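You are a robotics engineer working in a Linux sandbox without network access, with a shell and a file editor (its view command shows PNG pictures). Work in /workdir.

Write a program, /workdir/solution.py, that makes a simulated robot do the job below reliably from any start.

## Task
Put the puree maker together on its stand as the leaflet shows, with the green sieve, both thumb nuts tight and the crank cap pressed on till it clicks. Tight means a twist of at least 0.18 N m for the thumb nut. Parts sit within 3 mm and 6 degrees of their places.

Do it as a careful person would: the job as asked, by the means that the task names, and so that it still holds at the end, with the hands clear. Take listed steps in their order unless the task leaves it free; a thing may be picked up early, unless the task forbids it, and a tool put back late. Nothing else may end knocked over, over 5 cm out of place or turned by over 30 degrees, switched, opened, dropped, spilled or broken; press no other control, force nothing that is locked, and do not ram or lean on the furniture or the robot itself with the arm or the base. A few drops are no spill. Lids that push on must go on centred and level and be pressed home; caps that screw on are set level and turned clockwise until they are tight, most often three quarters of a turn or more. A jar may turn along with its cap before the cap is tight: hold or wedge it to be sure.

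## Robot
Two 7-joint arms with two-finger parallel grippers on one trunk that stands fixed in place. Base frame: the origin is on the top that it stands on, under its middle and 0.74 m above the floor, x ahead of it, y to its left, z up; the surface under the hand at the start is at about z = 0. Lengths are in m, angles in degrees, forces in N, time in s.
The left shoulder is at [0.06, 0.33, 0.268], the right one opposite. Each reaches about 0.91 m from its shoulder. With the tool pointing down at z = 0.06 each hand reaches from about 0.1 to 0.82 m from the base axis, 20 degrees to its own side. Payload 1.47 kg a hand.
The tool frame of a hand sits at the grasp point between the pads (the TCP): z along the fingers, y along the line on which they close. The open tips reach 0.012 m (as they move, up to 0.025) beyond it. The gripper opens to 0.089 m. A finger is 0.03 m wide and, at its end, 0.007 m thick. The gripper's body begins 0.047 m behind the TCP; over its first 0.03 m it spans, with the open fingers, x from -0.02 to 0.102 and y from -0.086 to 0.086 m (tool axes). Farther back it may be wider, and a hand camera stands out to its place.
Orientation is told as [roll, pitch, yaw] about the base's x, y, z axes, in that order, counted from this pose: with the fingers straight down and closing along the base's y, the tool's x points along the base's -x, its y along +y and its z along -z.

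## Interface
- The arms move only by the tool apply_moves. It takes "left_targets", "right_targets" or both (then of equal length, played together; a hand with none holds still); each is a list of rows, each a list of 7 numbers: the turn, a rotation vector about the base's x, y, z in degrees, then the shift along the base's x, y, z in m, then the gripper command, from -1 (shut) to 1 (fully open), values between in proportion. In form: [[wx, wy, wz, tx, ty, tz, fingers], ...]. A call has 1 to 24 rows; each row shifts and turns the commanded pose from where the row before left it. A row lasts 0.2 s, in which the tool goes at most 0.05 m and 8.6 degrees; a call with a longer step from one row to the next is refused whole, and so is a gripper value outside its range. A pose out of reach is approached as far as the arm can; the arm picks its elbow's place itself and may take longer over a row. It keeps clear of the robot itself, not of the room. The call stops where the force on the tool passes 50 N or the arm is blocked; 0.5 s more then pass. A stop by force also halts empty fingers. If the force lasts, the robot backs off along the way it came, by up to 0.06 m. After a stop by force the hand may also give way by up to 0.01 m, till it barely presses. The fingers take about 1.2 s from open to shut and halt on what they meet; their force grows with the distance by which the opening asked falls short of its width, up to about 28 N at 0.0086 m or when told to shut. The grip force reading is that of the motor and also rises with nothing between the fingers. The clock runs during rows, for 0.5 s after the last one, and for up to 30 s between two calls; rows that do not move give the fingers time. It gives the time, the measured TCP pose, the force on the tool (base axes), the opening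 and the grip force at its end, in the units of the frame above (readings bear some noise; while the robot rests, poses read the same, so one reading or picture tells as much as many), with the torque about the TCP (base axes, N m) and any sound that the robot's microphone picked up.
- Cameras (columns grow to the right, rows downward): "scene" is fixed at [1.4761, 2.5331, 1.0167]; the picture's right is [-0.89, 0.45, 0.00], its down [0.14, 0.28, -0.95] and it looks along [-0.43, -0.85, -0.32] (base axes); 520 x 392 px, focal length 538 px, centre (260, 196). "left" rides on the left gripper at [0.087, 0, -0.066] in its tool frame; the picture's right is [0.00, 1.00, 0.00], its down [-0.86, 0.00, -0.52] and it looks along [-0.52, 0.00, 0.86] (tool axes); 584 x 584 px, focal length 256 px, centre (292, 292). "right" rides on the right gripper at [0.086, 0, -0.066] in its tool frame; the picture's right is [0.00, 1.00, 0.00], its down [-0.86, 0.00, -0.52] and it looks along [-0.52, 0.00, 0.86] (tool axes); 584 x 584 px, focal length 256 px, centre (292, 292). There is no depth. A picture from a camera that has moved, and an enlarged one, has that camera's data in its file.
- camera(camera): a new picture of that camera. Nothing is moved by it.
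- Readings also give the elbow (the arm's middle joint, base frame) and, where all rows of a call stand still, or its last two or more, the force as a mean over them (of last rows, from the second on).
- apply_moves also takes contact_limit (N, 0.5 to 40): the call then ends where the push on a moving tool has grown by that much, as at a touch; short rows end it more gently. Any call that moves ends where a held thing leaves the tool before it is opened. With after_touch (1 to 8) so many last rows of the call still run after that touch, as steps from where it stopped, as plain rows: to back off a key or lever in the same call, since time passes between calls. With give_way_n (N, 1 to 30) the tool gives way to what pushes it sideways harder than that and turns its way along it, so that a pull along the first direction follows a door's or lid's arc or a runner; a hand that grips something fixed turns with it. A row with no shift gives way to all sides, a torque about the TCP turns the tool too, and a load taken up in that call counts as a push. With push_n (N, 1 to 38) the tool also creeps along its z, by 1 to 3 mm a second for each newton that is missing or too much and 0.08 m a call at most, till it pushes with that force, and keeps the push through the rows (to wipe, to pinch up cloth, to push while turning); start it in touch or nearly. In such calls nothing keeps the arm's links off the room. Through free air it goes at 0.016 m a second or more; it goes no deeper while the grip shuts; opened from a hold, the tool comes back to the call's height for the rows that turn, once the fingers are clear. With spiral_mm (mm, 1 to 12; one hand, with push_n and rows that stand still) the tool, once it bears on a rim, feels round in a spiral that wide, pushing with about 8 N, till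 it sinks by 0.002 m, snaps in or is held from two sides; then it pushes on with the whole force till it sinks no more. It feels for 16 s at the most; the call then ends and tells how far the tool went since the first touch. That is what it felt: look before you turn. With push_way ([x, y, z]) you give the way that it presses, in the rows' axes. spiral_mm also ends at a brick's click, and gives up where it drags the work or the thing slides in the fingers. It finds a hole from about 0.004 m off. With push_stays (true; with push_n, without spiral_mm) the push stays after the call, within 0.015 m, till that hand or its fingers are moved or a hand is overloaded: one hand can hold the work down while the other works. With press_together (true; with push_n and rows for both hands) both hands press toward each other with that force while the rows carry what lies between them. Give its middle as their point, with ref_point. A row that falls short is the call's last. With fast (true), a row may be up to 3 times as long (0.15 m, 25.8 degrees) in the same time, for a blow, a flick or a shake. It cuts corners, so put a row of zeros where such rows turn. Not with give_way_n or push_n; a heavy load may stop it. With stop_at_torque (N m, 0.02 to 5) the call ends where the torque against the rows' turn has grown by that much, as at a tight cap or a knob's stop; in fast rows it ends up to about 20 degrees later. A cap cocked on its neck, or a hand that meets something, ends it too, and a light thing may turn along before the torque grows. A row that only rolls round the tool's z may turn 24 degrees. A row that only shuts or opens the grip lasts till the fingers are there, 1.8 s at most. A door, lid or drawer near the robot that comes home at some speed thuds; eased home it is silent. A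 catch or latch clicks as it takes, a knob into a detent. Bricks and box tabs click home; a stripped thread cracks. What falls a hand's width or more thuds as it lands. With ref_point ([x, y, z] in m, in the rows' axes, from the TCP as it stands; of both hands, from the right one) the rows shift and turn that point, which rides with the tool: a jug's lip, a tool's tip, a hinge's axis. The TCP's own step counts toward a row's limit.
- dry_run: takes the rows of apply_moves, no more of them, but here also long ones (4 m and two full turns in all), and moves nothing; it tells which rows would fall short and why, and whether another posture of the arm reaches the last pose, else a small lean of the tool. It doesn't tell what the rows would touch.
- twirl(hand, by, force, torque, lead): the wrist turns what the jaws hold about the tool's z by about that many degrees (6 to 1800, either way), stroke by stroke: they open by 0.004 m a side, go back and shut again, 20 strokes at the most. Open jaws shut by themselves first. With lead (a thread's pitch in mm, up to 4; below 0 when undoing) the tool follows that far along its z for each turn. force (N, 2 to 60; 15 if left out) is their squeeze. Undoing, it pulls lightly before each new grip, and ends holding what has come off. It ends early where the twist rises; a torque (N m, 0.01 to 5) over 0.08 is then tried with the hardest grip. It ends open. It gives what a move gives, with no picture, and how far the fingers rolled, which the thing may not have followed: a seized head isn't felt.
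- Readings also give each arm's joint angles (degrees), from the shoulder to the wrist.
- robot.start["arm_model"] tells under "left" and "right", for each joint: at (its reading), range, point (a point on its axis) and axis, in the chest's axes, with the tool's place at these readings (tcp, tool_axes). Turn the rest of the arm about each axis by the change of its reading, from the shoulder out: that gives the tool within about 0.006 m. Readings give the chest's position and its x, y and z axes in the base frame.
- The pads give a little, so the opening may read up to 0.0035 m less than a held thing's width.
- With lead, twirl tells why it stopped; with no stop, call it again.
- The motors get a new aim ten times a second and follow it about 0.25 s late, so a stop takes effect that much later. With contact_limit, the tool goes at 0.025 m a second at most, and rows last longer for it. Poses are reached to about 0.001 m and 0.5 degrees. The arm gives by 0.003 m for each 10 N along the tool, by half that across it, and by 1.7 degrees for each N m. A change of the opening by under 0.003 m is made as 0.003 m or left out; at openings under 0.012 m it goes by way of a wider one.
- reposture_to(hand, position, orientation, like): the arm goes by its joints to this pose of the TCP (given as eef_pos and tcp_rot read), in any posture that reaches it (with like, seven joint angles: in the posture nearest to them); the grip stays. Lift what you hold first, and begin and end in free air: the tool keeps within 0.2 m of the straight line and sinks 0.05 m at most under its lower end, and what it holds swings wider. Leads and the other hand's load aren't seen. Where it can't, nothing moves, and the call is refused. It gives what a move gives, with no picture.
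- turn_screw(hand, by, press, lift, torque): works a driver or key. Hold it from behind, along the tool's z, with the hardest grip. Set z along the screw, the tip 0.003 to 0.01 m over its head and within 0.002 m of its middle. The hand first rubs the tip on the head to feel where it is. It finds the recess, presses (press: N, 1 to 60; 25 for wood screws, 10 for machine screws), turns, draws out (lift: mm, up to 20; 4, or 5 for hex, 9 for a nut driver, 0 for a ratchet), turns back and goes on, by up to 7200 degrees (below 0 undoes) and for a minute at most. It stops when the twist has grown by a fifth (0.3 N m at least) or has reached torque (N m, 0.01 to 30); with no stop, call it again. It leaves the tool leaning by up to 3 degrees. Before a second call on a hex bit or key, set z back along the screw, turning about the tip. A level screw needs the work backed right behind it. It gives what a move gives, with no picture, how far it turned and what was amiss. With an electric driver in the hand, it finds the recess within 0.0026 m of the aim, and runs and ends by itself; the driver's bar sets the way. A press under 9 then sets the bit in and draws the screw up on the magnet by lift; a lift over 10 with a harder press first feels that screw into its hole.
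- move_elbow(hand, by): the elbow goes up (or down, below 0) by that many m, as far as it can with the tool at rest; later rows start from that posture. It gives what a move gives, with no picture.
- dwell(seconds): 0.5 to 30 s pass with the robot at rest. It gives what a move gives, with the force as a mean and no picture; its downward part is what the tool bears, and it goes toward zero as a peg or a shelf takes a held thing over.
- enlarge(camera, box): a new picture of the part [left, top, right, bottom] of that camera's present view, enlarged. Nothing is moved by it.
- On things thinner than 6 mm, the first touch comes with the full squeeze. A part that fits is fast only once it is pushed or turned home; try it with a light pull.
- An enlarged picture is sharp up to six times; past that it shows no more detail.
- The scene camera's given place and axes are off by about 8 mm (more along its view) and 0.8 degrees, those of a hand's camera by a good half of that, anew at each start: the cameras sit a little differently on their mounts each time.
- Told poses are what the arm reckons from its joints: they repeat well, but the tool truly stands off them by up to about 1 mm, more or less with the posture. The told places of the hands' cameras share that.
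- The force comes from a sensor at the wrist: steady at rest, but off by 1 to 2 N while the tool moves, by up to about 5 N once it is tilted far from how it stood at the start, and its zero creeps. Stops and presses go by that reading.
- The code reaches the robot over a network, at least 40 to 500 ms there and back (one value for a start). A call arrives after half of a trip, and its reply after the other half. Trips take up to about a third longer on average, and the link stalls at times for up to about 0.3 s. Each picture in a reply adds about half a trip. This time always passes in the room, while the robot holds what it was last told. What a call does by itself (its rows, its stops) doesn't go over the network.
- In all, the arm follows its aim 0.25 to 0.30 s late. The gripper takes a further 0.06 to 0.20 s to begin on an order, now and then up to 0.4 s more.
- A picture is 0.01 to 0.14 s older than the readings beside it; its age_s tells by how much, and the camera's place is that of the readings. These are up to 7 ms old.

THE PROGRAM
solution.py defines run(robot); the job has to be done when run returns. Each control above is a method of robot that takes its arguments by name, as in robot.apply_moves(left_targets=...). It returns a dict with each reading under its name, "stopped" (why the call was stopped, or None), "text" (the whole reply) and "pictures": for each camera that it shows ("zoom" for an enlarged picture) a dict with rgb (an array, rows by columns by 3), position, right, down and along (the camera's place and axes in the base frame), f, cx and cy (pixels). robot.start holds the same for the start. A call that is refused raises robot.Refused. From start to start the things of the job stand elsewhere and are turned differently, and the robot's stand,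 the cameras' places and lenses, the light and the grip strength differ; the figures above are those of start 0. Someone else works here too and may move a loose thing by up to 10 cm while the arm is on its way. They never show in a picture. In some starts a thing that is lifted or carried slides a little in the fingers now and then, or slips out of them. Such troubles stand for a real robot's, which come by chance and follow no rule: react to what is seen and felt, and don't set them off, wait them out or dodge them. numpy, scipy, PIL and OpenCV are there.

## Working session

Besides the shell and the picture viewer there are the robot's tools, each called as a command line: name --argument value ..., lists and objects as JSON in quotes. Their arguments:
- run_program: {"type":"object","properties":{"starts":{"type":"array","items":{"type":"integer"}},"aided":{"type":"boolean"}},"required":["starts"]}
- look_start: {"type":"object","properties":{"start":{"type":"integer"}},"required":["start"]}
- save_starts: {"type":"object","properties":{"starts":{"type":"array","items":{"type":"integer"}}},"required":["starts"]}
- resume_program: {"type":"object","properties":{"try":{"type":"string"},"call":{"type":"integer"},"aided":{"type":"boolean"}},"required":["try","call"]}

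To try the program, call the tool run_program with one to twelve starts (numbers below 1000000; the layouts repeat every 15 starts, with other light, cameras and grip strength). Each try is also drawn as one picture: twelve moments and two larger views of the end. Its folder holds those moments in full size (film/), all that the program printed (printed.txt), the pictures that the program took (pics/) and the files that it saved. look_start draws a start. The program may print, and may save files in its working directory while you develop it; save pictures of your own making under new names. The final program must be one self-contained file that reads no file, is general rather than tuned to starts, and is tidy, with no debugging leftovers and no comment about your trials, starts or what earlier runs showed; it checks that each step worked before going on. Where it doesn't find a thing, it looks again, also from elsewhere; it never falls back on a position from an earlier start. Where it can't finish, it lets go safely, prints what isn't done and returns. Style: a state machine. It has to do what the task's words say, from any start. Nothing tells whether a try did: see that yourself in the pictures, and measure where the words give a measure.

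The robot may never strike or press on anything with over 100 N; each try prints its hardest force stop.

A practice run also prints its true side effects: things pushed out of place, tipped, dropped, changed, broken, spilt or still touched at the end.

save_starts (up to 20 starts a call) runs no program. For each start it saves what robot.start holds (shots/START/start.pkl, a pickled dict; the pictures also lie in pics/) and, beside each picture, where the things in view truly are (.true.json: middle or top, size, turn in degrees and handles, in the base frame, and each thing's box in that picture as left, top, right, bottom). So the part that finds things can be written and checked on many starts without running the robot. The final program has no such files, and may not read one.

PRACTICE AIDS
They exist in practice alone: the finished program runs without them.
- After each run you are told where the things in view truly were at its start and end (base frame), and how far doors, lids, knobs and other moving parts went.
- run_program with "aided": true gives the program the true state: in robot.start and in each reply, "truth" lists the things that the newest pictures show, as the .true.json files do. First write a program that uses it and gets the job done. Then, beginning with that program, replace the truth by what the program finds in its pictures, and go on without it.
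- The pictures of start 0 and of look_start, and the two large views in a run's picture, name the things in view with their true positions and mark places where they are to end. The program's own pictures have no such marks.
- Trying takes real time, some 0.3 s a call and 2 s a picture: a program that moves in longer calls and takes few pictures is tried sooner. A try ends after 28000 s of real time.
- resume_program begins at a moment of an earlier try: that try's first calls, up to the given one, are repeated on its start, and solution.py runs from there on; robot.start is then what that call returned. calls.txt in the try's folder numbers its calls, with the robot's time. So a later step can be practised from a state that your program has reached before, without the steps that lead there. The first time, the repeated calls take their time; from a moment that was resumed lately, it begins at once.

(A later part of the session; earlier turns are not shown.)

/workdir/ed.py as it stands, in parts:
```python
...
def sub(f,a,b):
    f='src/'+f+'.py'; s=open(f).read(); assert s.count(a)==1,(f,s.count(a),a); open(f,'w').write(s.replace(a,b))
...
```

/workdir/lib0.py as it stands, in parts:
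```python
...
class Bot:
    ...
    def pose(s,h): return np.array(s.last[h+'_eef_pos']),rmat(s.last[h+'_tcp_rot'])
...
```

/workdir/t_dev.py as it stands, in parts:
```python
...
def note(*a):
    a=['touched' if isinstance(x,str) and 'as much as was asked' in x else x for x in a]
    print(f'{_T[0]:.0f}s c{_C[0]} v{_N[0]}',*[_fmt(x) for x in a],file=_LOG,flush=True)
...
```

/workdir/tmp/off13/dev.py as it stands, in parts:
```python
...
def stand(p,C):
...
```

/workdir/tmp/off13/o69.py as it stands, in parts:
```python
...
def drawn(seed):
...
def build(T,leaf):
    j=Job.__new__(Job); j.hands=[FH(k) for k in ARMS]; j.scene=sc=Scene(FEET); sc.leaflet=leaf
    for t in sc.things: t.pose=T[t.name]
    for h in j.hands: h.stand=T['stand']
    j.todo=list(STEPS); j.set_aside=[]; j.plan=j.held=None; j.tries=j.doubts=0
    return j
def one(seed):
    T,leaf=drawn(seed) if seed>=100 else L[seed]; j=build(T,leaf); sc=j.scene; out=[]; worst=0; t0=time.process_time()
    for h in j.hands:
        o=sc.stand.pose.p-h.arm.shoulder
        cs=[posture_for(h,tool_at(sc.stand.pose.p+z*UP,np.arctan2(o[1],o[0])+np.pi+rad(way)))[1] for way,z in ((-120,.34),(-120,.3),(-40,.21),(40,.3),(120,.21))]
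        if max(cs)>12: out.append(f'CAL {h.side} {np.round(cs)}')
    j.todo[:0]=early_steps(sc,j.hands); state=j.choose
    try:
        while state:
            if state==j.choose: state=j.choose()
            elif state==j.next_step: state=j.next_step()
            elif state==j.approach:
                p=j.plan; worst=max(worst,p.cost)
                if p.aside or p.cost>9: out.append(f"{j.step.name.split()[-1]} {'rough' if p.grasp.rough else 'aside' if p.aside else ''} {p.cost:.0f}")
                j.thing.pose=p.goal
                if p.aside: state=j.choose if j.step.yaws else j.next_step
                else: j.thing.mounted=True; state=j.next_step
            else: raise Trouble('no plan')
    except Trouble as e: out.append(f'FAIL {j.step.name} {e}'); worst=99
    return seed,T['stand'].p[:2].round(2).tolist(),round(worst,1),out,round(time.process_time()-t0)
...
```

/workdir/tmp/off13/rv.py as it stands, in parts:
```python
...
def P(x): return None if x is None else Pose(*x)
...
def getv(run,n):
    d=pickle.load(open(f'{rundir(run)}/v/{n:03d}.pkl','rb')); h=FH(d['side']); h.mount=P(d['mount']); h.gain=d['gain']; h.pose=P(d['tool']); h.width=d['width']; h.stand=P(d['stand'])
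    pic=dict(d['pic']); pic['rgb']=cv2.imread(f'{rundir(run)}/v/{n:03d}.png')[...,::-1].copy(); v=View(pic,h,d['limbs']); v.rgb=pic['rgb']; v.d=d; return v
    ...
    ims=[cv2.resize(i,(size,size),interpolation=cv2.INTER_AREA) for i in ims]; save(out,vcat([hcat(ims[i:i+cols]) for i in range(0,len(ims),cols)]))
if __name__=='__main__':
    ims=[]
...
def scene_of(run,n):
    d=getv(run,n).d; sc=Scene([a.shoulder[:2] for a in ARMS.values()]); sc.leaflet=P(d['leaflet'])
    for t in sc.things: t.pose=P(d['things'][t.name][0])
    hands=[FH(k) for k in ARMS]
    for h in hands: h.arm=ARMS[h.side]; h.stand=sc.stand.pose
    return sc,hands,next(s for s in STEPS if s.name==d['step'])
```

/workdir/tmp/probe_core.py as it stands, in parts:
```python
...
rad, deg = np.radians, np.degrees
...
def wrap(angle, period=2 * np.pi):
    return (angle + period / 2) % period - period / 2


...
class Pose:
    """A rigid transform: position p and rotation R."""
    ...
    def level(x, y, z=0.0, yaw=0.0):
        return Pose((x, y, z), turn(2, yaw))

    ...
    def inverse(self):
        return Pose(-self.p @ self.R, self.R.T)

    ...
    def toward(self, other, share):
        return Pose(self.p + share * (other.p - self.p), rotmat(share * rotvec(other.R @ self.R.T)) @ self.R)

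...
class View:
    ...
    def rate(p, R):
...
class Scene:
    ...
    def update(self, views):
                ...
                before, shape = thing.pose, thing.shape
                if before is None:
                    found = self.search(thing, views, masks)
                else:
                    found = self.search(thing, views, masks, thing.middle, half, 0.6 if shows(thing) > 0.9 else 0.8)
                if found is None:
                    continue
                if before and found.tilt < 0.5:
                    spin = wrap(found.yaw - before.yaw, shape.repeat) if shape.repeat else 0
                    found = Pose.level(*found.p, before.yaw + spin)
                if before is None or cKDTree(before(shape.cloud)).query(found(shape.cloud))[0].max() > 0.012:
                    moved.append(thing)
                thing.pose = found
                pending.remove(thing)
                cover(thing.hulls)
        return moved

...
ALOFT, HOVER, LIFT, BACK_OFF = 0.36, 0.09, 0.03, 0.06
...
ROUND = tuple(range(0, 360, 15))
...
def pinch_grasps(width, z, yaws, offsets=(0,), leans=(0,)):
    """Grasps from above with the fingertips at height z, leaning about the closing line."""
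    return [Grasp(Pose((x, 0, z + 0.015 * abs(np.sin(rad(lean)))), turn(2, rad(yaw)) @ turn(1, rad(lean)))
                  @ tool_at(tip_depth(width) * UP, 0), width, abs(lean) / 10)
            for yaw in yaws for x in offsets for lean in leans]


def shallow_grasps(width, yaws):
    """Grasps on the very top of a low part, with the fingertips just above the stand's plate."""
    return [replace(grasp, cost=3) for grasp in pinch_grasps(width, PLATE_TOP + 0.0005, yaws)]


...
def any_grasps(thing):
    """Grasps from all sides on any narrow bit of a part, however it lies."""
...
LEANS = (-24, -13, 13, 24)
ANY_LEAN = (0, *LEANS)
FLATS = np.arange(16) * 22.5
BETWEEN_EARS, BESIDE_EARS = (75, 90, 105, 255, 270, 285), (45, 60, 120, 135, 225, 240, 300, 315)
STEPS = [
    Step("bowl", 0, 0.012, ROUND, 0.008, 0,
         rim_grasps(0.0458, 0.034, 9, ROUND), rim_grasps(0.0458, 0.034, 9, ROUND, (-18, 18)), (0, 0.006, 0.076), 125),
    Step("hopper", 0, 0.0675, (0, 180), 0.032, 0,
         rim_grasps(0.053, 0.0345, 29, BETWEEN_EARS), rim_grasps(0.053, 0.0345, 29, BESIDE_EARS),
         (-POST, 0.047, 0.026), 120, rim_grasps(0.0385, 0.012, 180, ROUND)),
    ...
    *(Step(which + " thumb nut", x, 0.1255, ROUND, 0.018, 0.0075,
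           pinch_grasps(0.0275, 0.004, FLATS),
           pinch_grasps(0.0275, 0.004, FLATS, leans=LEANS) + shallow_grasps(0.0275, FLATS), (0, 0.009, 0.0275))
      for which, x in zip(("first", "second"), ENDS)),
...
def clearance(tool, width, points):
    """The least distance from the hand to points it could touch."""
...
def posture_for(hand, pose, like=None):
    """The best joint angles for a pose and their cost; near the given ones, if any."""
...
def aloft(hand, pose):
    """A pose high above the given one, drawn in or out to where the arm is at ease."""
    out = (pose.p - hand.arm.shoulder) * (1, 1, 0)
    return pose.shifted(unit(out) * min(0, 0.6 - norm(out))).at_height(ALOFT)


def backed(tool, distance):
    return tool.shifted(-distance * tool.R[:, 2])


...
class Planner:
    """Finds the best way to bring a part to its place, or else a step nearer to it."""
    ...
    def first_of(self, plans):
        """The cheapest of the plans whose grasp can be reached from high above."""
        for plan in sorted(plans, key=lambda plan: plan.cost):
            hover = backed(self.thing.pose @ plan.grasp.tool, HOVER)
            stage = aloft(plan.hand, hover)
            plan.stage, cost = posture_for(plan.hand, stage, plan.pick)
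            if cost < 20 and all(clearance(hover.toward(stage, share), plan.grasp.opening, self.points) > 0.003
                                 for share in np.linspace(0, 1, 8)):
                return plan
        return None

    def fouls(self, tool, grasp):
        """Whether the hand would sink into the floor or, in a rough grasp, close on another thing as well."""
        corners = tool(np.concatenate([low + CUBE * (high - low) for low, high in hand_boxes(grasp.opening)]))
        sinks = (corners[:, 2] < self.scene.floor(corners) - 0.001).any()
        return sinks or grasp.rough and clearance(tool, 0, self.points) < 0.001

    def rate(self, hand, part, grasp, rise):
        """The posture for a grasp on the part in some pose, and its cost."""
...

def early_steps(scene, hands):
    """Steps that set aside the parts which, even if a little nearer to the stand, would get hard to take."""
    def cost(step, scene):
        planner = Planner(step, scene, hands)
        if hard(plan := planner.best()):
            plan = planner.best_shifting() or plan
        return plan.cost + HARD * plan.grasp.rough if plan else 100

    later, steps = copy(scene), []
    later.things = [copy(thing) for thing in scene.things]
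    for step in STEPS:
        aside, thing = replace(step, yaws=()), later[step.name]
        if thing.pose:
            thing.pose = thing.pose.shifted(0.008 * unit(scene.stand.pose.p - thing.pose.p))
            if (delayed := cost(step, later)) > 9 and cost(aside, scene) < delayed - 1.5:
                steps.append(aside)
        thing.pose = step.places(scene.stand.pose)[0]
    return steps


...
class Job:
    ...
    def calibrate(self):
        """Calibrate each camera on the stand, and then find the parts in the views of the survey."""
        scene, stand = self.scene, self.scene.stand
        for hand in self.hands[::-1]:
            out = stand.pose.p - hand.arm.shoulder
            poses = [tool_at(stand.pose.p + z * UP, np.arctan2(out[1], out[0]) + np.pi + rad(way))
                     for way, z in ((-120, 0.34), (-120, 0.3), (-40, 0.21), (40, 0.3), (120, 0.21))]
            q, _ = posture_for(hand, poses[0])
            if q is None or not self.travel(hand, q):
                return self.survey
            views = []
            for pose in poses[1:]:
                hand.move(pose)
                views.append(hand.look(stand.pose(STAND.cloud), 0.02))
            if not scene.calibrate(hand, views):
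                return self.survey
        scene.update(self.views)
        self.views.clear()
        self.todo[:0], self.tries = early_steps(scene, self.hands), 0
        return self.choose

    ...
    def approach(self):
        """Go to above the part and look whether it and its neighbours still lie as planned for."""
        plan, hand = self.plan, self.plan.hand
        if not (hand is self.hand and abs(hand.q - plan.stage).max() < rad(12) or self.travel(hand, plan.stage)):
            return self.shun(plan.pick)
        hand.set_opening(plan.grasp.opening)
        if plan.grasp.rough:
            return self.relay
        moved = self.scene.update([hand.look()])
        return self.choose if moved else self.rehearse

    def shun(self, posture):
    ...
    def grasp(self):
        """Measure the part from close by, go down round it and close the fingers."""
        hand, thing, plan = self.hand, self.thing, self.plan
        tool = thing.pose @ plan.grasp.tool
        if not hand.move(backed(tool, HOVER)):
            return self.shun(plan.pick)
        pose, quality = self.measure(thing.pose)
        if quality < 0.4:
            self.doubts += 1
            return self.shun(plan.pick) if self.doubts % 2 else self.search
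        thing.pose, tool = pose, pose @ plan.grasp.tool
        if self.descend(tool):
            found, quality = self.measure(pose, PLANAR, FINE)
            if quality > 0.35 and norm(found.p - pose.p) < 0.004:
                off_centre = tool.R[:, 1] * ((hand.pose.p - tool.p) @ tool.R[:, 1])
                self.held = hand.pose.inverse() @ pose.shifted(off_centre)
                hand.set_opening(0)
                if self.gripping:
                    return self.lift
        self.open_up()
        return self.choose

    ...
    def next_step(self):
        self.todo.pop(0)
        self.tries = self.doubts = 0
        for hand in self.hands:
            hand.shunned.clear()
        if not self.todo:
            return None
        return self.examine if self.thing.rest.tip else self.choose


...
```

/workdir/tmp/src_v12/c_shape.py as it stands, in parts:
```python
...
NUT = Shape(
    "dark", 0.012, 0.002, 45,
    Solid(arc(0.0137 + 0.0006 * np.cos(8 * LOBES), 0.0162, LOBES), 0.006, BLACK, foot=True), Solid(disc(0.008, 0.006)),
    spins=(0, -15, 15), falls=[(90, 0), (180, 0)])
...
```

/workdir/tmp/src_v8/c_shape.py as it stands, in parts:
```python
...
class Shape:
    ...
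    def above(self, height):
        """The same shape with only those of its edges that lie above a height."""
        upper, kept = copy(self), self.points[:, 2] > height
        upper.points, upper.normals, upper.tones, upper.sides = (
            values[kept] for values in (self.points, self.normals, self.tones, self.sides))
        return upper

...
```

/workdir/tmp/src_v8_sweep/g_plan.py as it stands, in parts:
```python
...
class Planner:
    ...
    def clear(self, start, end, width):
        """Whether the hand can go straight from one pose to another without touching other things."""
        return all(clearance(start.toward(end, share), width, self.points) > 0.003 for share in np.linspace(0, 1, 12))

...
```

```bash
cd /workdir && export OMP_NUM_THREADS=1; python3 - <<'EOF'
from rv import *
for n in (14,15,16): print(n, deg(P(getv('041_251',n).d['things']['first thumb nut'][0]).yaw) if getv('041_251',n).d['things']['first thumb nut'][0] else None)
EOF
grep -n "missing\|AFRESH" runs/041_start253/log.txt; cat > o80.py <<'EOF'
from rv import *
import re
def why(sc,hands,name):
    step=next(s for s in STEPS if s.name==name); th=sc[name]; pl=Planner(replace(step,yaws=()),sc,hands)
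    print(name,th.pose.p,sc.stand.pose.inverse()(th.pose.p))
    for tag,gs in (('normal',step.grasps+step.spare),('any',list(any_grasps(th)))):
        rows=[]
        for h in hands:
            for g in gs:
                tool=th.pose@g.tool; f=pl.fouls(tool,g); room=clearance(tool,g.opening,pl.points)
                if f or room<0.001: continue
                q,c=posture_for(h,tool); q2,c2=pl.rate(h,th.pose,g,.08); st=aloft(h,backed(tool,HOVER)); cs=posture_for(h,st,q)[1] if q is not None else np.inf
                way=min(clearance(backed(tool,HOVER).toward(st,s),g.opening,pl.points) for s in np.linspace(0,1,8))
                rows.append((round(c,1),h.side,round(room*1e3,1),round(c2,1),'stage',round(cs,1),round(way*1e3,1),'lean',round(180-deg(tool.tilt)),'dir',round(deg(np.arctan2(tool.R[1,0],tool.R[0,0]))),g.cost))
        print(tag,len(gs),len(rows)); [print('  ',*r) for r in sorted(rows)[:10]]
if __name__=='__main__':
    sc,hands,_=scene_of(sys.argv[1],int(sys.argv[2])); why(sc,hands,sys.argv[3])
EOF
n=$(grep " missing " runs/041_start253/log.txt | tail -1 | sed 's/.* v\([0-9]*\) .*/\1/'); python3 o80.py 041_253 $((n+1)) "first thumb nut"
```

```text
14 None
15 -7.105144804684975
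16 -27.52140440752617
4:70s c42 v14 missing () early ()
29:234s c126 v32 AFRESH
33:302s c166 v46 missing () early (second thumb nut, crank cap)
first thumb nut [ 0.1568  0.2266 -0.    ] [-0.1214 -0.0728 -0.    ]
normal 96 0
any 1536 0
```

```bash
cd /workdir && export OMP_NUM_THREADS=1; grep -n "BOWL\|HOPPER\|NUT\|CAP\|SIEVE\|BAR\|PADDLE" runs/041_start253/log.txt | cut -c1-150 | tail -12; python3 o80.py 041_253 104 "first thumb nut";  python3 o80.py 039_238 102 "second thumb nut"; python3 rv.py 041_253 -104 -105 -106 -107
```

```text
8:105s c47 v15 FIRST THUMB NUT left cost 16.0 aside 13 [-38 27 -48 127 20 48 -40] [12 -73 -69 179 -68 86 5] ()
15:150s c74 v21 SECOND THUMB NUT right cost 4.4 aside 0 [27 16 -2 134 1 30 -130] [70 39 0 93 0 47 -120] ()
22:197s c102 v27 CRANK CAP left cost 2.5 aside 13 [-56 57 -5 66 -6 48 -130] [-79 -10 7 162 7 41 10] ()
34:344s c176 v47 SECOND THUMB NUT right cost 9.9 aside 30 [74 40 -4 93 3 47 -135] [42 15 2 134 -1 31 -135] ()
41:378s c199 v53 CRANK CAP right cost 8.3 aside 30 [74 13 5 136 -2 30 -70] [32 5 -14 148 3 27 -90] ()
48:411s c223 v59 BOWL right cost 0.27  0 [67 19 11 124 9 37 -5] [52 19 9 119 7 46 -35] ()
51:429s c231 v60 BOWL left cost 0.59  0 [-74 -25 -4 171 -3 43 -90] [-47 -4 -1 150 -4 43 -105] ()
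60:458s c255 v67 HOPPER left cost 0.49  0 [-17 18 10 124 -1 67 -85] [-4 5 -35 130 -9 73 -110] ()
69:493s c279 v74 GREEN SIEVE left cost 6.9  13 [-33 -69 81 170 67 79 -50] [-60 -20 16 159 -8 48 -55] ()
77:527s c302 v80 PADDLE left cost 0.36  0 [-65 25 4 113 -3 42 120] [-56 -31 4 161 2 49 125] ()
85:557s c325 v86 BRIDGE BAR left cost 0.39  0 [-71 15 -2 136 1 29 25] [-50 -38 2 165 1 54 40] ()
second thumb nut [ 0.1651  0.2315 -0.    ] [-0.1274 -0.0644 -0.    ]
normal 96 2
   15.2 right 2.1 inf stage 5.3 6.8 lean 0 dir 15 3
   inf left 2.1 inf stage inf 6.8 lean 0 dir 15 3
any 1456 0Traceback (most recent call last):
  File "/workdir/o80.py", line 17, in <module>
    sc,hands,_=scene_of(sys.argv[1],int(sys.argv[2])); why(sc,hands,sys.argv[3])
                                                       ~~~^^^^^^^^^^^^^^^^^^^^^^
  File "/workdir/o80.py", line 5, in why
    print(name,th.pose.p,sc.stand.pose.inverse()(th.pose.p))
               ^^^^^^^^^
AttributeError: 'NoneType' object has no attribute 'p'
```

View /workdir/tmp/a.png

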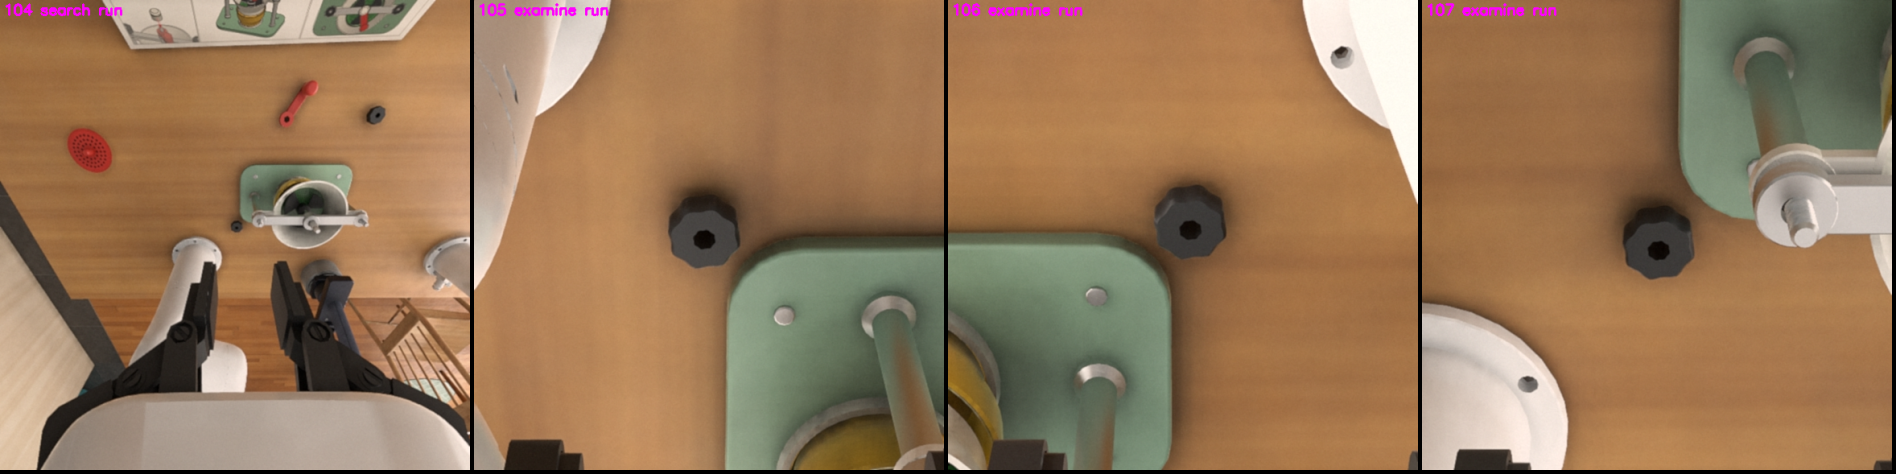

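```bash
cd /workdir && export OMP_NUM_THREADS=1; python3 o80.py 041_253 67 "first thumb nut"; grep -n "HOPPER" runs/039_start238/log.txt | cut -c1-100; python3 o80.py 039_238 $(grep "HOPPER" runs/039_start238/log.txt | head -1 | sed 's/.* v\([0-9]*\) .*/\1/') "second thumb nut"; python3 - <<'EOF'
from o69 import *
from o80 import why
T,leaf=drawn(273); j=build(T,leaf); why(j.scene,j.hands,'second thumb nut'); print({k:p.p[:2].round(3) for k,p in T.items()})
EOF
sort -k4 -n -r -t' ' tmp/drawn13.txt | awk '$4>14' | cut -c1-200
```

```text
first thumb nut [ 0.1553  0.2282 -0.    ] [-0.1229 -0.0743 -0.    ]
normal 96 6
   0.0 right 1.2 inf stage 0.1 13.7 lean 13 dir -60 1.3
   3.2 left 1.2 inf stage 2.2 13.7 lean 13 dir -60 1.3
   16.7 right 7.8 27.9 stage 6.7 7.8 lean 0 dir -60 0.0
   16.7 right 7.8 27.9 stage 6.7 9.7 lean 0 dir -60 3
   inf left 7.8 inf stage inf 7.8 lean 0 dir -60 0.0
   inf left 7.8 inf stage inf 9.7 lean 0 dir -60 3
any 1446 36
   3.5 left 1.4 inf stage 42.5 14.9 lean 0 dir -60 2.5
   3.7 left 2.6 inf stage 42.0 16.5 lean 0 dir -45 1.7788461538461537
   3.7 left 2.6 inf stage 43.1 16.6 lean 0 dir -45 1.7788461538461537
   3.7 left 4.9 36.2 stage 42.3 11.4 lean 0 dir -60 1.5384615384615392
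   3.8 left 4.9 36.6 stage 41.1 11.3 lean 0 dir -60 1.5384615384615392
   4.0 left 2.6 inf stage 40.8 11.6 lean 0 dir -45 2.5
   4.0 left 7.8 33.9 stage 40.8 7.8 lean 0 dir -60 2.5
   4.4 right 6.5 13.6 stage 0.0 18.1 lean 15 dir 0 4.961538461538462
   4.6 left 6.5 16.0 stage 2.2 18.1 lean 15 dir 0 4.961538461538462
   7.1 left 1.5 inf stage 3.2 12.2 lean 15 dir 15 4.961538461538462
139:508s c351 v72 HOPPER left cost 0.47  0 [-16 18 9 124 -1 67 -85] [-6 5 -33 130 -9 73 -110] ()
second thumb nut [ 0.1631  0.2317 -0.    ] [-0.1276 -0.0664 -0.    ]
normal 96 4
   15.8 right 9.0 25.6 stage 5.8 9.0 lean 0 dir -59 0.0
   15.8 right 9.0 25.6 stage 5.8 10.6 lean 0 dir -59 3
   16.4 left 9.0 38.3 stage 43.9 9.0 lean 0 dir -59 0.0
   17.6 left 9.0 40.0 stage 45.0 10.6 lean 0 dir -59 3
any 1450 22
   2.4 right 1.3 inf stage 0.0 13.3 lean 15 dir 0 4.961538461538462
   4.2 left 1.3 inf stage 2.5 13.3 lean 15 dir 0 4.961538461538462
   12.2 left 5.1 45.2 stage 40.9 5.1 lean 0 dir -60 1.2980769230769236
   14.0 left 8.6 44.7 stage 42.3 8.6 lean 0 dir -60 2.5
   14.7 left 8.6 44.9 stage 43.4 8.7 lean 0 dir -60 2.5
   14.8 right 8.2 28.2 stage 4.8 12.2 lean 0 dir -60 1.2980769230769236
   14.8 right 8.2 30.0 stage 4.8 12.1 lean 0 dir -60 1.2980769230769236
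   15.5 left 2.4 inf stage 43.6 2.4 lean 0 dir -75 2.0192307692307696
   15.7 right 8.6 30.2 stage 5.8 8.7 lean 0 dir -60 2.5
   15.7 right 8.6 32.0 stage 5.8 8.6 lean 0 dir -60 2.5
second thumb nut [0.1337 0.2494 0.    ] [-0.1444 -0.0463  0.    ]
normal 96 0
any 1498 2
   10.3 right 1.4 inf stage 0.0 12.1 lean 15 dir -30 2.5576923076923075
   11.4 left 1.4 inf stage 6.7 12.1 lean 15 dir -30 2.5576923076923075
{'stand': array([0.18 , 0.105]), 'crock': array([ 0.553, -0.347]), 'red sieve': array([0.266, 0.512]), 'hopper': array([0.315, 0.274]), 'bowl': array([0.012, 0.168]), 'green sieve': array([0.125, 0.584]), 'paddle': array([ 0.382, -0.032]), 'bridge bar': array([ 0.188, -0.254]), 'first thumb nut': array([0.344, 0.106]), 'second thumb nut': array([0.134, 0.249]), 'crank': array([ 0.09, -0.05]), 'crank cap': array([ 0.236, -0.136])}
273 [0.18, 0.1] 99 ['bar aside 6', 'FAIL second thumb nut no plan'] 18
330 [0.23, 0.1] 24.0 ['nut aside 24', 'bar aside 6', 'nut aside 8'] 17
132 [0.23, 0.2] 22.4 ['nut rough 22'] 12
282 [0.31, 0.2] 17.8 ['bar aside 18', 'nut aside 8', 'cap aside 6'] 11
107 [0.18, 0.2] 17.6 ['nut aside 8', 'nut aside 18'] 13
305 [0.18, 0.0] 16.3 ['nut rough 7', 'cap aside 16', 'nut aside 6', 'crank aside 7'] 25
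259 [0.18, 0.1] 15.3 ['nut rough 15'] 31
151 [0.18, 0.0] 15.2 ['nut aside 15', 'cap aside 8', 'crank aside 6'] 21
161 [0.18, 0.1] 15.1 ['sieve aside 9', 'nut aside 15', 'crank aside 7'] 34
143 [0.3, -0.19] 14.3 ['nut aside 14', 'bar aside 7', 'cap aside 6'] 20
```

```bash
cd /workdir && cat > tmp/e3.py <<'EOF'
from ed import *
sub('g_plan','''def early_steps(scene, hands):
    """Steps that set aside the parts which, even if a little nearer to the stand, would get hard to take."""''','''def early_steps(todo, scene, hands):
    """Steps that set aside the parts which, even if a little nearer to the stand, would get hard to take."""''')
sub('g_plan','''    for step in STEPS:
        aside, thing = replace(step, yaws=()), later[step.name]''','''    for step in todo:
        aside, thing = replace(step, yaws=()), later[step.name]''')
sub('h_job','''self.todo[:0], self.tries = early_steps(scene, self.hands), 0''','''self.todo[:0], self.tries = early_steps(self.todo, scene, self.hands), 0''')
sub('h_job','''        self.todo.pop(0)
        self.tries = self.doubts = 0
        for hand in self.hands:
            hand.shunned.clear()
        if not self.todo:
''','''        done = self.todo.pop(0)
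        self.tries = self.doubts = 0
        for hand in self.hands:
            hand.shunned.clear()
        if done is STEPS[0]:  # The hopper comes next, and will overhang what lies round the stand.
            self.todo[:0] = early_steps(self.todo, self.scene, self.hands)
            note("early again", [s.name for s in self.todo if not s.yaws])
        if not self.todo:
''')
sub('g_plan','''        """The cheapest of the plans whose grasp can be reached from high above."""
        for plan in sorted(plans, key=lambda plan: plan.cost):
            hover = backed(self.thing.pose @ plan.grasp.tool, HOVER)
            stage = aloft(plan.hand, hover)
            plan.stage, cost = posture_for(plan.hand, stage, plan.pick)
            if cost < 20 and all(clearance(hover.toward(stage, share), plan.grasp.opening, self.points) > 0.003
                                 for share in np.linspace(0, 1, 8)):
                return plan
        return None
''','''        """The cheapest of the plans whose grasp can be reached from high above."""
        for plan in sorted(plans, key=lambda plan: plan.cost):
            tool = self.thing.pose @ plan.grasp.tool
            hover = backed(tool, HOVER)
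            stage = aloft(plan.hand, hover)
            way = [tool, *(hover.toward(stage, share) for share in np.linspace(0, 1, 8))]
            plan.stage, cost = posture_for(plan.hand, stage, plan.pick)
            if cost < 20 and all(clearance(pose, plan.grasp.opening, self.points) > 0.003 for pose in way):
                return plan
        return None
''')
sub('h_job','''        return self.choose if moved else self.rehearse
''','''        clear = not moved and Planner(self.step, self.scene, self.hands).first_of([plan])
        note("  NOT CLEAR") if not clear and not moved else None
        return self.rehearse if clear else self.choose
''')
sub('h_job','''        thing.pose, tool = pose, pose @ plan.grasp.tool
''','''        if thing.shape is NUT:  # It is so nearly round that the hand need not turn with it.
            spin = Pose.level(0, 0, 0, pose.yaw - thing.pose.yaw)
            plan.grasp, plan.goal = replace(plan.grasp, tool=spin.inverse() @ plan.grasp.tool), plan.goal @ spin
        thing.pose, tool = pose, pose @ plan.grasp.tool
''')
sub('e_scene','''                    spin = wrap(found.yaw - before.yaw, shape.repeat) if shape.repeat else 0
''','''                    spin = wrap(found.yaw - before.yaw, shape.repeat) if shape.repeat and shape is not NUT else 0
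''')
sub('g_plan','''FLATS = np.arange(16) * 22.5
''','')
sub('g_plan','''           pinch_grasps(0.0275, 0.004, FLATS),
           pinch_grasps(0.0275, 0.004, FLATS, leans=LEANS) + shallow_grasps(0.0275, FLATS), (0, 0.009, 0.0275))''','''           pinch_grasps(0.0275, 0.004, ROUND),
           pinch_grasps(0.0275, 0.004, ROUND, leans=LEANS) + shallow_grasps(0.0275, ROUND), (0, 0.009, 0.0275))''')
EOF
PYTHONPATH=. python3 tmp/e3.py && python3 build.py t_dev.py && sed -i 's/early_steps(sc,j.hands)/early_steps(j.todo,sc,j.hands)/' o69.py && cat build.py; sed -n 1,60p src/c_shape.py | head -5; grep -n "def yaws" -A12 src/c_shape.py; grep -n "twins" src/c_shape.py
```

```text
import sys,glob,re
src=''.join(open(f).read() for f in sorted(glob.glob('/workdir/src/*.py')))
clean=re.sub(r'(?m)^ *note\(.*\n','',src)
open('/workdir/core.py','w').write(clean)
for f in sys.argv[1:]: src+='\n\n'+open(f).read()
open('/workdir/solution.py','w').write(src if sys.argv[1:] else clean)


# ---------------------------------------------------------------- shapes

FAR, ALL, NEAR, FLANKS = -1, 0, 1, 2
156:    def yaws(self, rest, cell):
157-        """The directions in which it has to be tried on a map of that cell size."""
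158-        period = 2 * np.pi if rest.tip % 180 else self.repeat
159-        return np.linspace(0, period, int(period * self.radius / (2.5 * cell)) + 1, False)
160-
161-    def template(self, pose, eye, cell):
162-        """A kernel that answers to the thing's outline on a bare surround, as an eye sees it on the map."""
163-        def cells(points):
164-            rays = pose(points) - eye
165-            return (eye + rays * (self.level - eye[2]) / rays[:, 2:])[:, :2] / cell
166-
167-        half = int(abs(cells(self.corners)).max()) + 6
168-        plan = np.zeros((2, 2 * half + 1, 2 * half + 1), np.uint8)
110:    Its twins are the turns after which it looks the same, among them a flip if its edges are those of a flat disc.
125:        self.twins = [Pose.level(0, 0, 0, spin) for spin in rad(np.arange(0, 360, repeat or 22.5))]
127:            self.twins += [twin @ Pose(thickness * UP, TOOL_DOWN) for twin in self.twins]
```

```bash
cd /workdir && export OMP_NUM_THREADS=1; time python3 o69.py 0 15; python3 o69.py 273 274; python3 build.py t_dev.py t_tight.py
```

```text
0 [0.31, 0.19] 7.5 ['paddle aside 6', 'nut aside 7', 'crank aside 7'] 26
1 [0.3, -0.19] 6.6 ['sieve aside 7', 'cap aside 6'] 22
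2 [0.31, 0.19] 6.5 ['bar aside 5', 'crank aside 6'] 15
3 [0.23, 0.2] 8.1 ['nut aside 8'] 16
4 [0.3, -0.19] 7.3 ['nut aside 7'] 12
5 [0.31, 0.19] 8.2 ['nut aside 8', 'cap aside 8', 'nut aside 7'] 19
6 [0.3, -0.19] 6.4 ['nut aside 6'] 12
7 [0.3, -0.19] 8.0 ['nut aside 6', 'cap aside 8'] 21
8 [0.18, 0.1] 8.2 ['bar aside 8'] 17
9 [0.31, 0.19] 7.5 ['crank aside 6', 'nut aside 7', 'cap aside 7'] 21
10 [0.31, 0.19] 7.5 ['nut aside 8'] 10
11 [0.31, 0.2] 7.6 ['nut aside 8'] 12
12 [0.3, -0.19] 8.4 ['nut aside 8', 'nut aside 6'] 16
13 [0.23, 0.11] 6.9 [] 6
14 [0.31, 0.2] 6.6 ['nut aside 5', 'nut aside 7', 'crank aside 5'] 21
273 [0.18, 0.1] 99 ['bar aside 6', 'FAIL second thumb nut no plan'] 32
real	2m13.363s
user	3m57.495s
sys	0m10.948s
```

run_program --starts '[253,238,251,233,225,229,241,255,260,262]' --aided true

```text
start 253: the program ran to its end; ended at 1234 s after 696 calls; force stops 0; side effects: none; picture: runs/044_start253/film.png
truly, at the start (base frame, m): puree bowl middle [0.093, 0.167, 0.026], turned 174.0 degrees; puree hopper middle [0.353, 0.301, 0.025], turned -87.0 degrees; fine sieve middle [0.213, 0.404, 0.009], turned 91.0 degrees; puree paddle middle [0.312, -0.139, 0.044], turned 149.0 degrees; bridge bar middle [0.179, -0.118, 0.008], turned 80.0 degrees; puree crank middle [0.396, 0.124, 0.02], turned -33.0 degrees; thumb nut middle [0.077, -0.087, 0.009], turned -70.0 degrees; thumb nut middle [0.46, -0.139, 0.009], turned -78.0 degrees; crank cap middle [0.394, -0.303, 0.01], turned 91.0 degrees; leaflet middle [0.572, 0.185, 0.133], turned -89.0 degrees
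truly, at the end (base frame, m): puree bowl middle [0.229, 0.106, 0.038], turned -140.0 degrees; puree hopper middle [0.231, 0.105, 0.093], turned -90.0 degrees; fine sieve middle [0.23, 0.105, 0.08], turned 61.0 degrees; puree paddle middle [0.23, 0.107, 0.118], turned 151.0 degrees; bridge bar middle [0.231, 0.105, 0.126], turned 90.0 degrees; puree crank middle [0.396, 0.124, 0.02], turned -33.0 degrees; thumb nut middle [0.167, 0.232, 0.009], turned -108.0 degrees; thumb nut middle [0.23, 0.19, 0.134], turned 50.0 degrees; crank cap middle [0.422, -0.219, 0.01], turned -34.0 degrees
Too many tries at the second thumb nut.
Not done: second thumb nut, crank, crank cap.

start 238: the program crashed; ended at 1063 s after 501 calls; force stops 0; side effects: none; picture: runs/044_start238/film.png
truly, at the start (base frame, m): puree bowl middle [0.093, 0.167, 0.026], turned 174.0 degrees; puree hopper middle [0.353, 0.301, 0.025], turned -87.0 degrees; fine sieve middle [0.213, 0.404, 0.009], turned 91.0 degrees; puree paddle middle [0.312, -0.139, 0.044], turned 149.0 degrees; bridge bar middle [0.179, -0.118, 0.008], turned 80.0 degrees; puree crank middle [0.396, 0.124, 0.02], turned -33.0 degrees; thumb nut middle [0.077, -0.087, 0.009], turned -70.0 degrees; thumb nut middle [0.46, -0.139, 0.009], turned -78.0 degrees; crank cap middle [0.394, -0.303, 0.01], turned 91.0 degrees; coarse sieve middle [0.32, 0.515, 0.009], turned -90.0 degrees; leaflet middle [0.572, 0.185, 0.133], turned -89.0 degrees
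truly, at the end (base frame, m): puree bowl middle [0.093, 0.167, 0.026], turned 174.0 degrees; puree hopper middle [0.353, 0.301, 0.025], turned -87.0 degrees; fine sieve middle [0.213, 0.404, 0.009], turned 91.0 degrees; puree paddle middle [0.312, -0.139, 0.044], turned 149.0 degrees; bridge bar middle [0.179, -0.118, 0.008], turned 80.0 degrees; puree crank middle [0.396, 0.124, 0.02], turned -33.0 degrees; thumb nut middle [0.143, 0.09, 0.009], turned 178.0 degrees; thumb nut middle [0.312, 0.189, 0.009], turned -55.0 degrees; crank cap middle [0.48, -0.198, 0.011], turned -98.0 degrees
Too many tries at the crank cap.
Traceback (most recent call last):
  File "solution.py", line 2036, in run
    _JOB[0].run(); note('end')
    ~~~~~~~~~~~^^
  File "solution.py", line 1510, in run
    missing = [step.name for step in self.todo if step.yaws]
                                                  ^^^^^^^^^
AttributeError: 'NoneType' object has no attribute 'yaws'

start 251: the program ran to its end; ended at 1109 s after 531 calls; force stops 0; side effects: none; picture: runs/044_start251/film.png
truly, at the start (base frame, m): puree bowl middle [0.434, 0.118, 0.026], turned -146.0 degrees; puree hopper middle [0.545, 0.264, 0.025], turned -131.0 degrees; fine sieve middle [0.345, 0.397, 0.009], turned 51.0 degrees; puree paddle middle [0.331, 0.02, 0.044], turned 34.0 degrees; bridge bar middle [0.024, 0.139, 0.008], turned -22.0 degrees; puree crank middle [0.138, 0.062, 0.02], turned -151.0 degrees; thumb nut middle [0.199, -0.157, 0.009], turned 94.0 degrees; thumb nut middle [0.189, 0.287, 0.009], turned -158.0 degrees; crank cap middle [0.115, -0.083, 0.01], turned -94.0 degrees; coarse sieve middle [0.661, 0.421, 0.009], turned -135.0 degrees; leaflet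 middle [0.609, 0.007, 0.133], turned -127.0 degrees
truly, at the end (base frame, m): puree bowl middle [0.308, 0.196, 0.038], turned -127.0 degrees; puree hopper middle [0.308, 0.195, 0.093], turned 45.0 degrees; fine sieve middle [0.308, 0.195, 0.08], turned 9.0 degrees; puree paddle middle [0.309, 0.193, 0.118], turned -15.0 degrees; bridge bar middle [0.308, 0.194, 0.126], turned -135.0 degrees; puree crank middle [0.283, 0.201, 0.156], turned 165.0 degrees; thumb nut middle [0.247, 0.134, 0.134], turned -74.0 degrees; thumb nut middle [0.368, 0.255, 0.134], turned 175.0 degrees; crank cap middle [0.309, 0.195, 0.16], turned -135.0 degrees
The puree maker is assembled.

start 233: the program ran to its end; ended at 1440 s after 713 calls; force stops 0; side effects: none; picture: runs/044_start233/film.png
truly, at the start (base frame, m): puree bowl middle [0.024, 0.21, 0.026], turned -93.0 degrees; puree hopper middle [0.258, 0.25, 0.025], turned 89.0 degrees; fine sieve middle [0.124, 0.48, 0.009], turned 11.0 degrees; puree paddle middle [0.241, -0.046, 0.044], turned -66.0 degrees; bridge bar middle [0.056, -0.205, 0.008], turned 5.0 degrees; puree crank middle [0.241, -0.193, 0.02], turned -92.0 degrees; thumb nut middle [0.147, -0.101, 0.009], turned -28.0 degrees; thumb nut middle [0.362, 0.055, 0.009], turned -121.0 degrees; crank cap middle [0.329, -0.189, 0.01], turned 99.0 degrees; stoneware crock middle [0.55, -0.345, 0.043], turned -90.0 degrees; coarse sieve middle [0.27, 0.515, 0.009], turned -90.0 degrees
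truly, at the end (base frame, m): puree bowl middle [0.18, 0.104, 0.038], turned 11.0 degrees; puree hopper middle [0.18, 0.105, 0.093], turned 90.0 degrees; fine sieve middle [0.18, 0.105, 0.08], turned -68.0 degrees; puree paddle middle [0.178, 0.104, 0.118], turned -89.0 degrees; bridge bar middle [0.18, 0.105, 0.126], turned 90.0 degrees; puree crank middle [0.157, 0.091, 0.156], turned -149.0 degrees; thumb nut middle [0.18, 0.19, 0.134], turned 171.0 degrees; thumb nut middle [0.18, 0.02, 0.134], turned -3.0 degrees; crank cap middle [0.18, 0.105, 0.16], turned 101.0 degrees
The bridge bar slipped out of the fingers.
The puree maker is assembled.

start 225: the program ran to its end; ended at 1452 s after 716 calls; force stops 0; side effects: none; picture: runs/044_start225/film.png
truly, at the start (base frame, m): puree bowl middle [0.314, 0.38, 0.026], turned -173.0 degrees; puree hopper middle [0.495, 0.289, 0.025], turned -141.0 degrees; fine sieve middle [0.417, 0.519, 0.009], turned -38.0 degrees; puree paddle middle [0.209, 0.256, 0.044], turned 144.0 degrees; bridge bar middle [0.275, -0.131, 0.008], turned -47.0 degrees; puree crank middle [0.057, 0.093, 0.02], turned 144.0 degrees; thumb nut middle [0.299, 0.061, 0.009], turned -39.0 degrees; thumb nut middle [0.175, 0.152, 0.009], turned -40.0 degrees; leaflet middle [0.555, -0.036, 0.133], turned -141.0 degrees
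truly, at the end (base frame, m): puree bowl middle [0.309, 0.195, 0.038], turned 141.0 degrees; puree hopper middle [0.307, 0.194, 0.093], turned -135.0 degrees; fine sieve middle [0.307, 0.195, 0.08], turned -98.0 degrees; puree paddle middle [0.31, 0.197, 0.118], turned 105.0 degrees; bridge bar middle [0.308, 0.195, 0.126], turned 45.0 degrees; puree crank middle [0.282, 0.202, 0.156], turned 165.0 degrees; thumb nut middle [0.247, 0.134, 0.134], turned -12.0 degrees; thumb nut middle [0.368, 0.255, 0.134], turned -120.0 degrees; crank cap middle [0.308, 0.195, 0.16], turned 3.0 degrees
The second thumb nut slipped out of the fingers.
The bridge bar slipped out of the fingers.
The crank slipped out of the fingers.
The puree maker is assembled.

start 229: the program ran to its end; ended at 1063 s after 488 calls; force stops 0; side effects: none; picture: runs/044_start229/film.png
truly, at the start (base frame, m): puree bowl middle [0.36, -0.065, 0.026], turned -165.0 degrees; puree hopper middle [0.238, 0.072, 0.025], turned -44.0 degrees; fine sieve middle [0.099, -0.165, 0.009], turned -111.0 degrees; puree paddle middle [0.435, -0.308, 0.044], turned 172.0 degrees; bridge bar middle [0.303, -0.456, 0.008], turned 157.0 degrees; puree crank middle [0.478, -0.434, 0.02], turned -26.0 degrees; thumb nut middle [0.177, -0.297, 0.009], turned -109.0 degrees; thumb nut middle [0.541, -0.199, 0.009], turned -16.0 degrees; crank cap middle [0.586, -0.225, 0.01], turned 162.0 degrees; leaflet middle [0.547, 0.043, 0.133], turned -49.0 degrees
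truly, at the end (base frame, m): puree bowl middle [0.301, -0.188, 0.038], turned 164.0 degrees; puree hopper middle [0.301, -0.188, 0.093], turned -45.0 degrees; fine sieve middle [0.301, -0.188, 0.08], turned -80.0 degrees; puree paddle middle [0.3, -0.186, 0.118], turned -165.0 degrees; bridge bar middle [0.301, -0.188, 0.126], turned 135.0 degrees; puree crank middle [0.295, -0.213, 0.157], turned -105.0 degrees; thumb nut middle [0.24, -0.127, 0.134], turned -150.0 degrees; thumb nut middle [0.361, -0.248, 0.134], turned -155.0 degrees; crank cap middle [0.301, -0.188, 0.16], turned 75.0 degrees
The puree maker is assembled.

start 241: the simulator could not run this start; take another

start 255: the program ran to its end; ended at 1294 s after 559 calls; force stops 0; side effects: none; picture: runs/044_start255/film.png
truly, at the start (base frame, m): puree bowl middle [0.314, 0.38, 0.026], turned -173.0 degrees; puree hopper middle [0.495, 0.289, 0.025], turned -141.0 degrees; fine sieve middle [0.417, 0.519, 0.009], turned -38.0 degrees; puree paddle middle [0.209, 0.256, 0.044], turned 144.0 degrees; bridge bar middle [0.276, -0.131, 0.008], turned -47.0 degrees; puree crank middle [0.057, 0.093, 0.02], turned 144.0 degrees; thumb nut middle [0.299, 0.061, 0.009], turned -39.0 degrees; leaflet middle [0.555, -0.036, 0.133], turned -141.0 degrees; coarse sieve middle [0.661, 0.421, 0.009], turned -135.0 degrees
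truly, at the end (base frame, m): puree bowl middle [0.308, 0.196, 0.038], turned 142.0 degrees; puree hopper middle [0.307, 0.194, 0.093], turned -135.0 degrees; fine sieve middle [0.307, 0.195, 0.08], turned -94.0 degrees; puree paddle middle [0.309, 0.197, 0.118], turned 106.0 degrees; bridge bar middle [0.307, 0.195, 0.126], turned 45.0 degrees; puree crank middle [0.281, 0.201, 0.156], turned 166.0 degrees; thumb nut middle [0.247, 0.134, 0.134], turned -22.0 degrees; thumb nut middle [0.368, 0.255, 0.134], turned -95.0 degrees; crank cap middle [0.307, 0.195, 0.16], turned -8.0 degrees
The crank slipped out of the fingers.
The puree maker is assembled.

start 260: the program ran to its end; ended at 1254 s after 656 calls; force stops 0; side effects: none; picture: runs/044_start260/film.png
truly, at the start (base frame, m): puree bowl middle [0.439, 0.361, 0.026], turned -140.0 degrees; puree hopper middle [0.543, 0.266, 0.025], turned -133.0 degrees; fine sieve middle [0.511, 0.506, 0.009], turned -92.0 degrees; puree paddle middle [0.244, 0.034, 0.044], turned -21.0 degrees; bridge bar middle [0.171, -0.088, 0.008], turned 142.0 degrees; puree crank middle [0.097, 0.141, 0.02], turned 90.0 degrees; thumb nut middle [0.314, 0.321, 0.009], turned 1.0 degrees; thumb nut middle [0.428, 0.185, 0.009], turned 124.0 degrees; crank cap middle [0.331, 0.095, 0.01], turned -166.0 degrees; leaflet middle [0.556, 0.007, 0.133], turned -135.0 degrees; coarse sieve middle [0.661, 0.421, 0.009], turned -135.0 degrees
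truly, at the end (base frame, m): puree bowl middle [0.309, 0.194, 0.038], turned 147.0 degrees; puree hopper middle [0.308, 0.194, 0.093], turned 45.0 degrees; fine sieve middle [0.308, 0.194, 0.08], turned -138.0 degrees; puree paddle middle [0.309, 0.192, 0.118], turned -16.0 degrees; bridge bar middle [0.308, 0.194, 0.126], turned -135.0 degrees; puree crank middle [0.283, 0.202, 0.156], turned 164.0 degrees; thumb nut middle [0.247, 0.134, 0.134], turned -96.0 degrees; thumb nut middle [0.368, 0.255, 0.134], turned 126.0 degrees; crank cap middle [0.308, 0.194, 0.16], turned -154.0 degrees
The puree maker is assembled.

start 262: the program ran to its end; ended at 1172 s after 593 calls; force stops 0; side effects: none; picture: runs/044_start262/film.png
truly, at the start (base frame, m): puree bowl middle [0.018, -0.194, 0.026], turned -23.0 degrees; puree hopper middle [0.24, -0.024, 0.025], turned 57.0 degrees; fine sieve middle [0.105, 0.05, 0.009], turned 44.0 degrees; puree paddle middle [0.225, -0.414, 0.044], turned -24.0 degrees; bridge bar middle [0.59, -0.508, 0.008], turned -60.0 degrees; puree crank middle [0.302, -0.472, 0.02], turned -129.0 degrees; thumb nut middle [0.243, -0.267, 0.009], turned 132.0 degrees; thumb nut middle [0.373, -0.348, 0.009], turned -179.0 degrees; crank cap middle [0.426, -0.229, 0.01], turned 89.0 degrees; leaflet middle [0.609, -0.03, 0.133], turned -42.0 degrees
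truly, at the end (base frame, m): puree bowl middle [0.301, -0.188, 0.038], turned -114.0 degrees; puree hopper middle [0.301, -0.188, 0.093], turned 135.0 degrees; fine sieve middle [0.301, -0.188, 0.08], turned 59.0 degrees; puree paddle middle [0.303, -0.188, 0.118], turned 76.0 degrees; bridge bar middle [0.3, -0.188, 0.126], turned -45.0 degrees; puree crank middle [0.294, -0.214, 0.156], turned -104.0 degrees; thumb nut middle [0.361, -0.248, 0.134], turned 19.0 degrees; thumb nut middle [0.24, -0.127, 0.134], turned 87.0 degrees; crank cap middle [0.3, -0.188, 0.16], turned -91.0 degrees
The puree maker is assembled.
```

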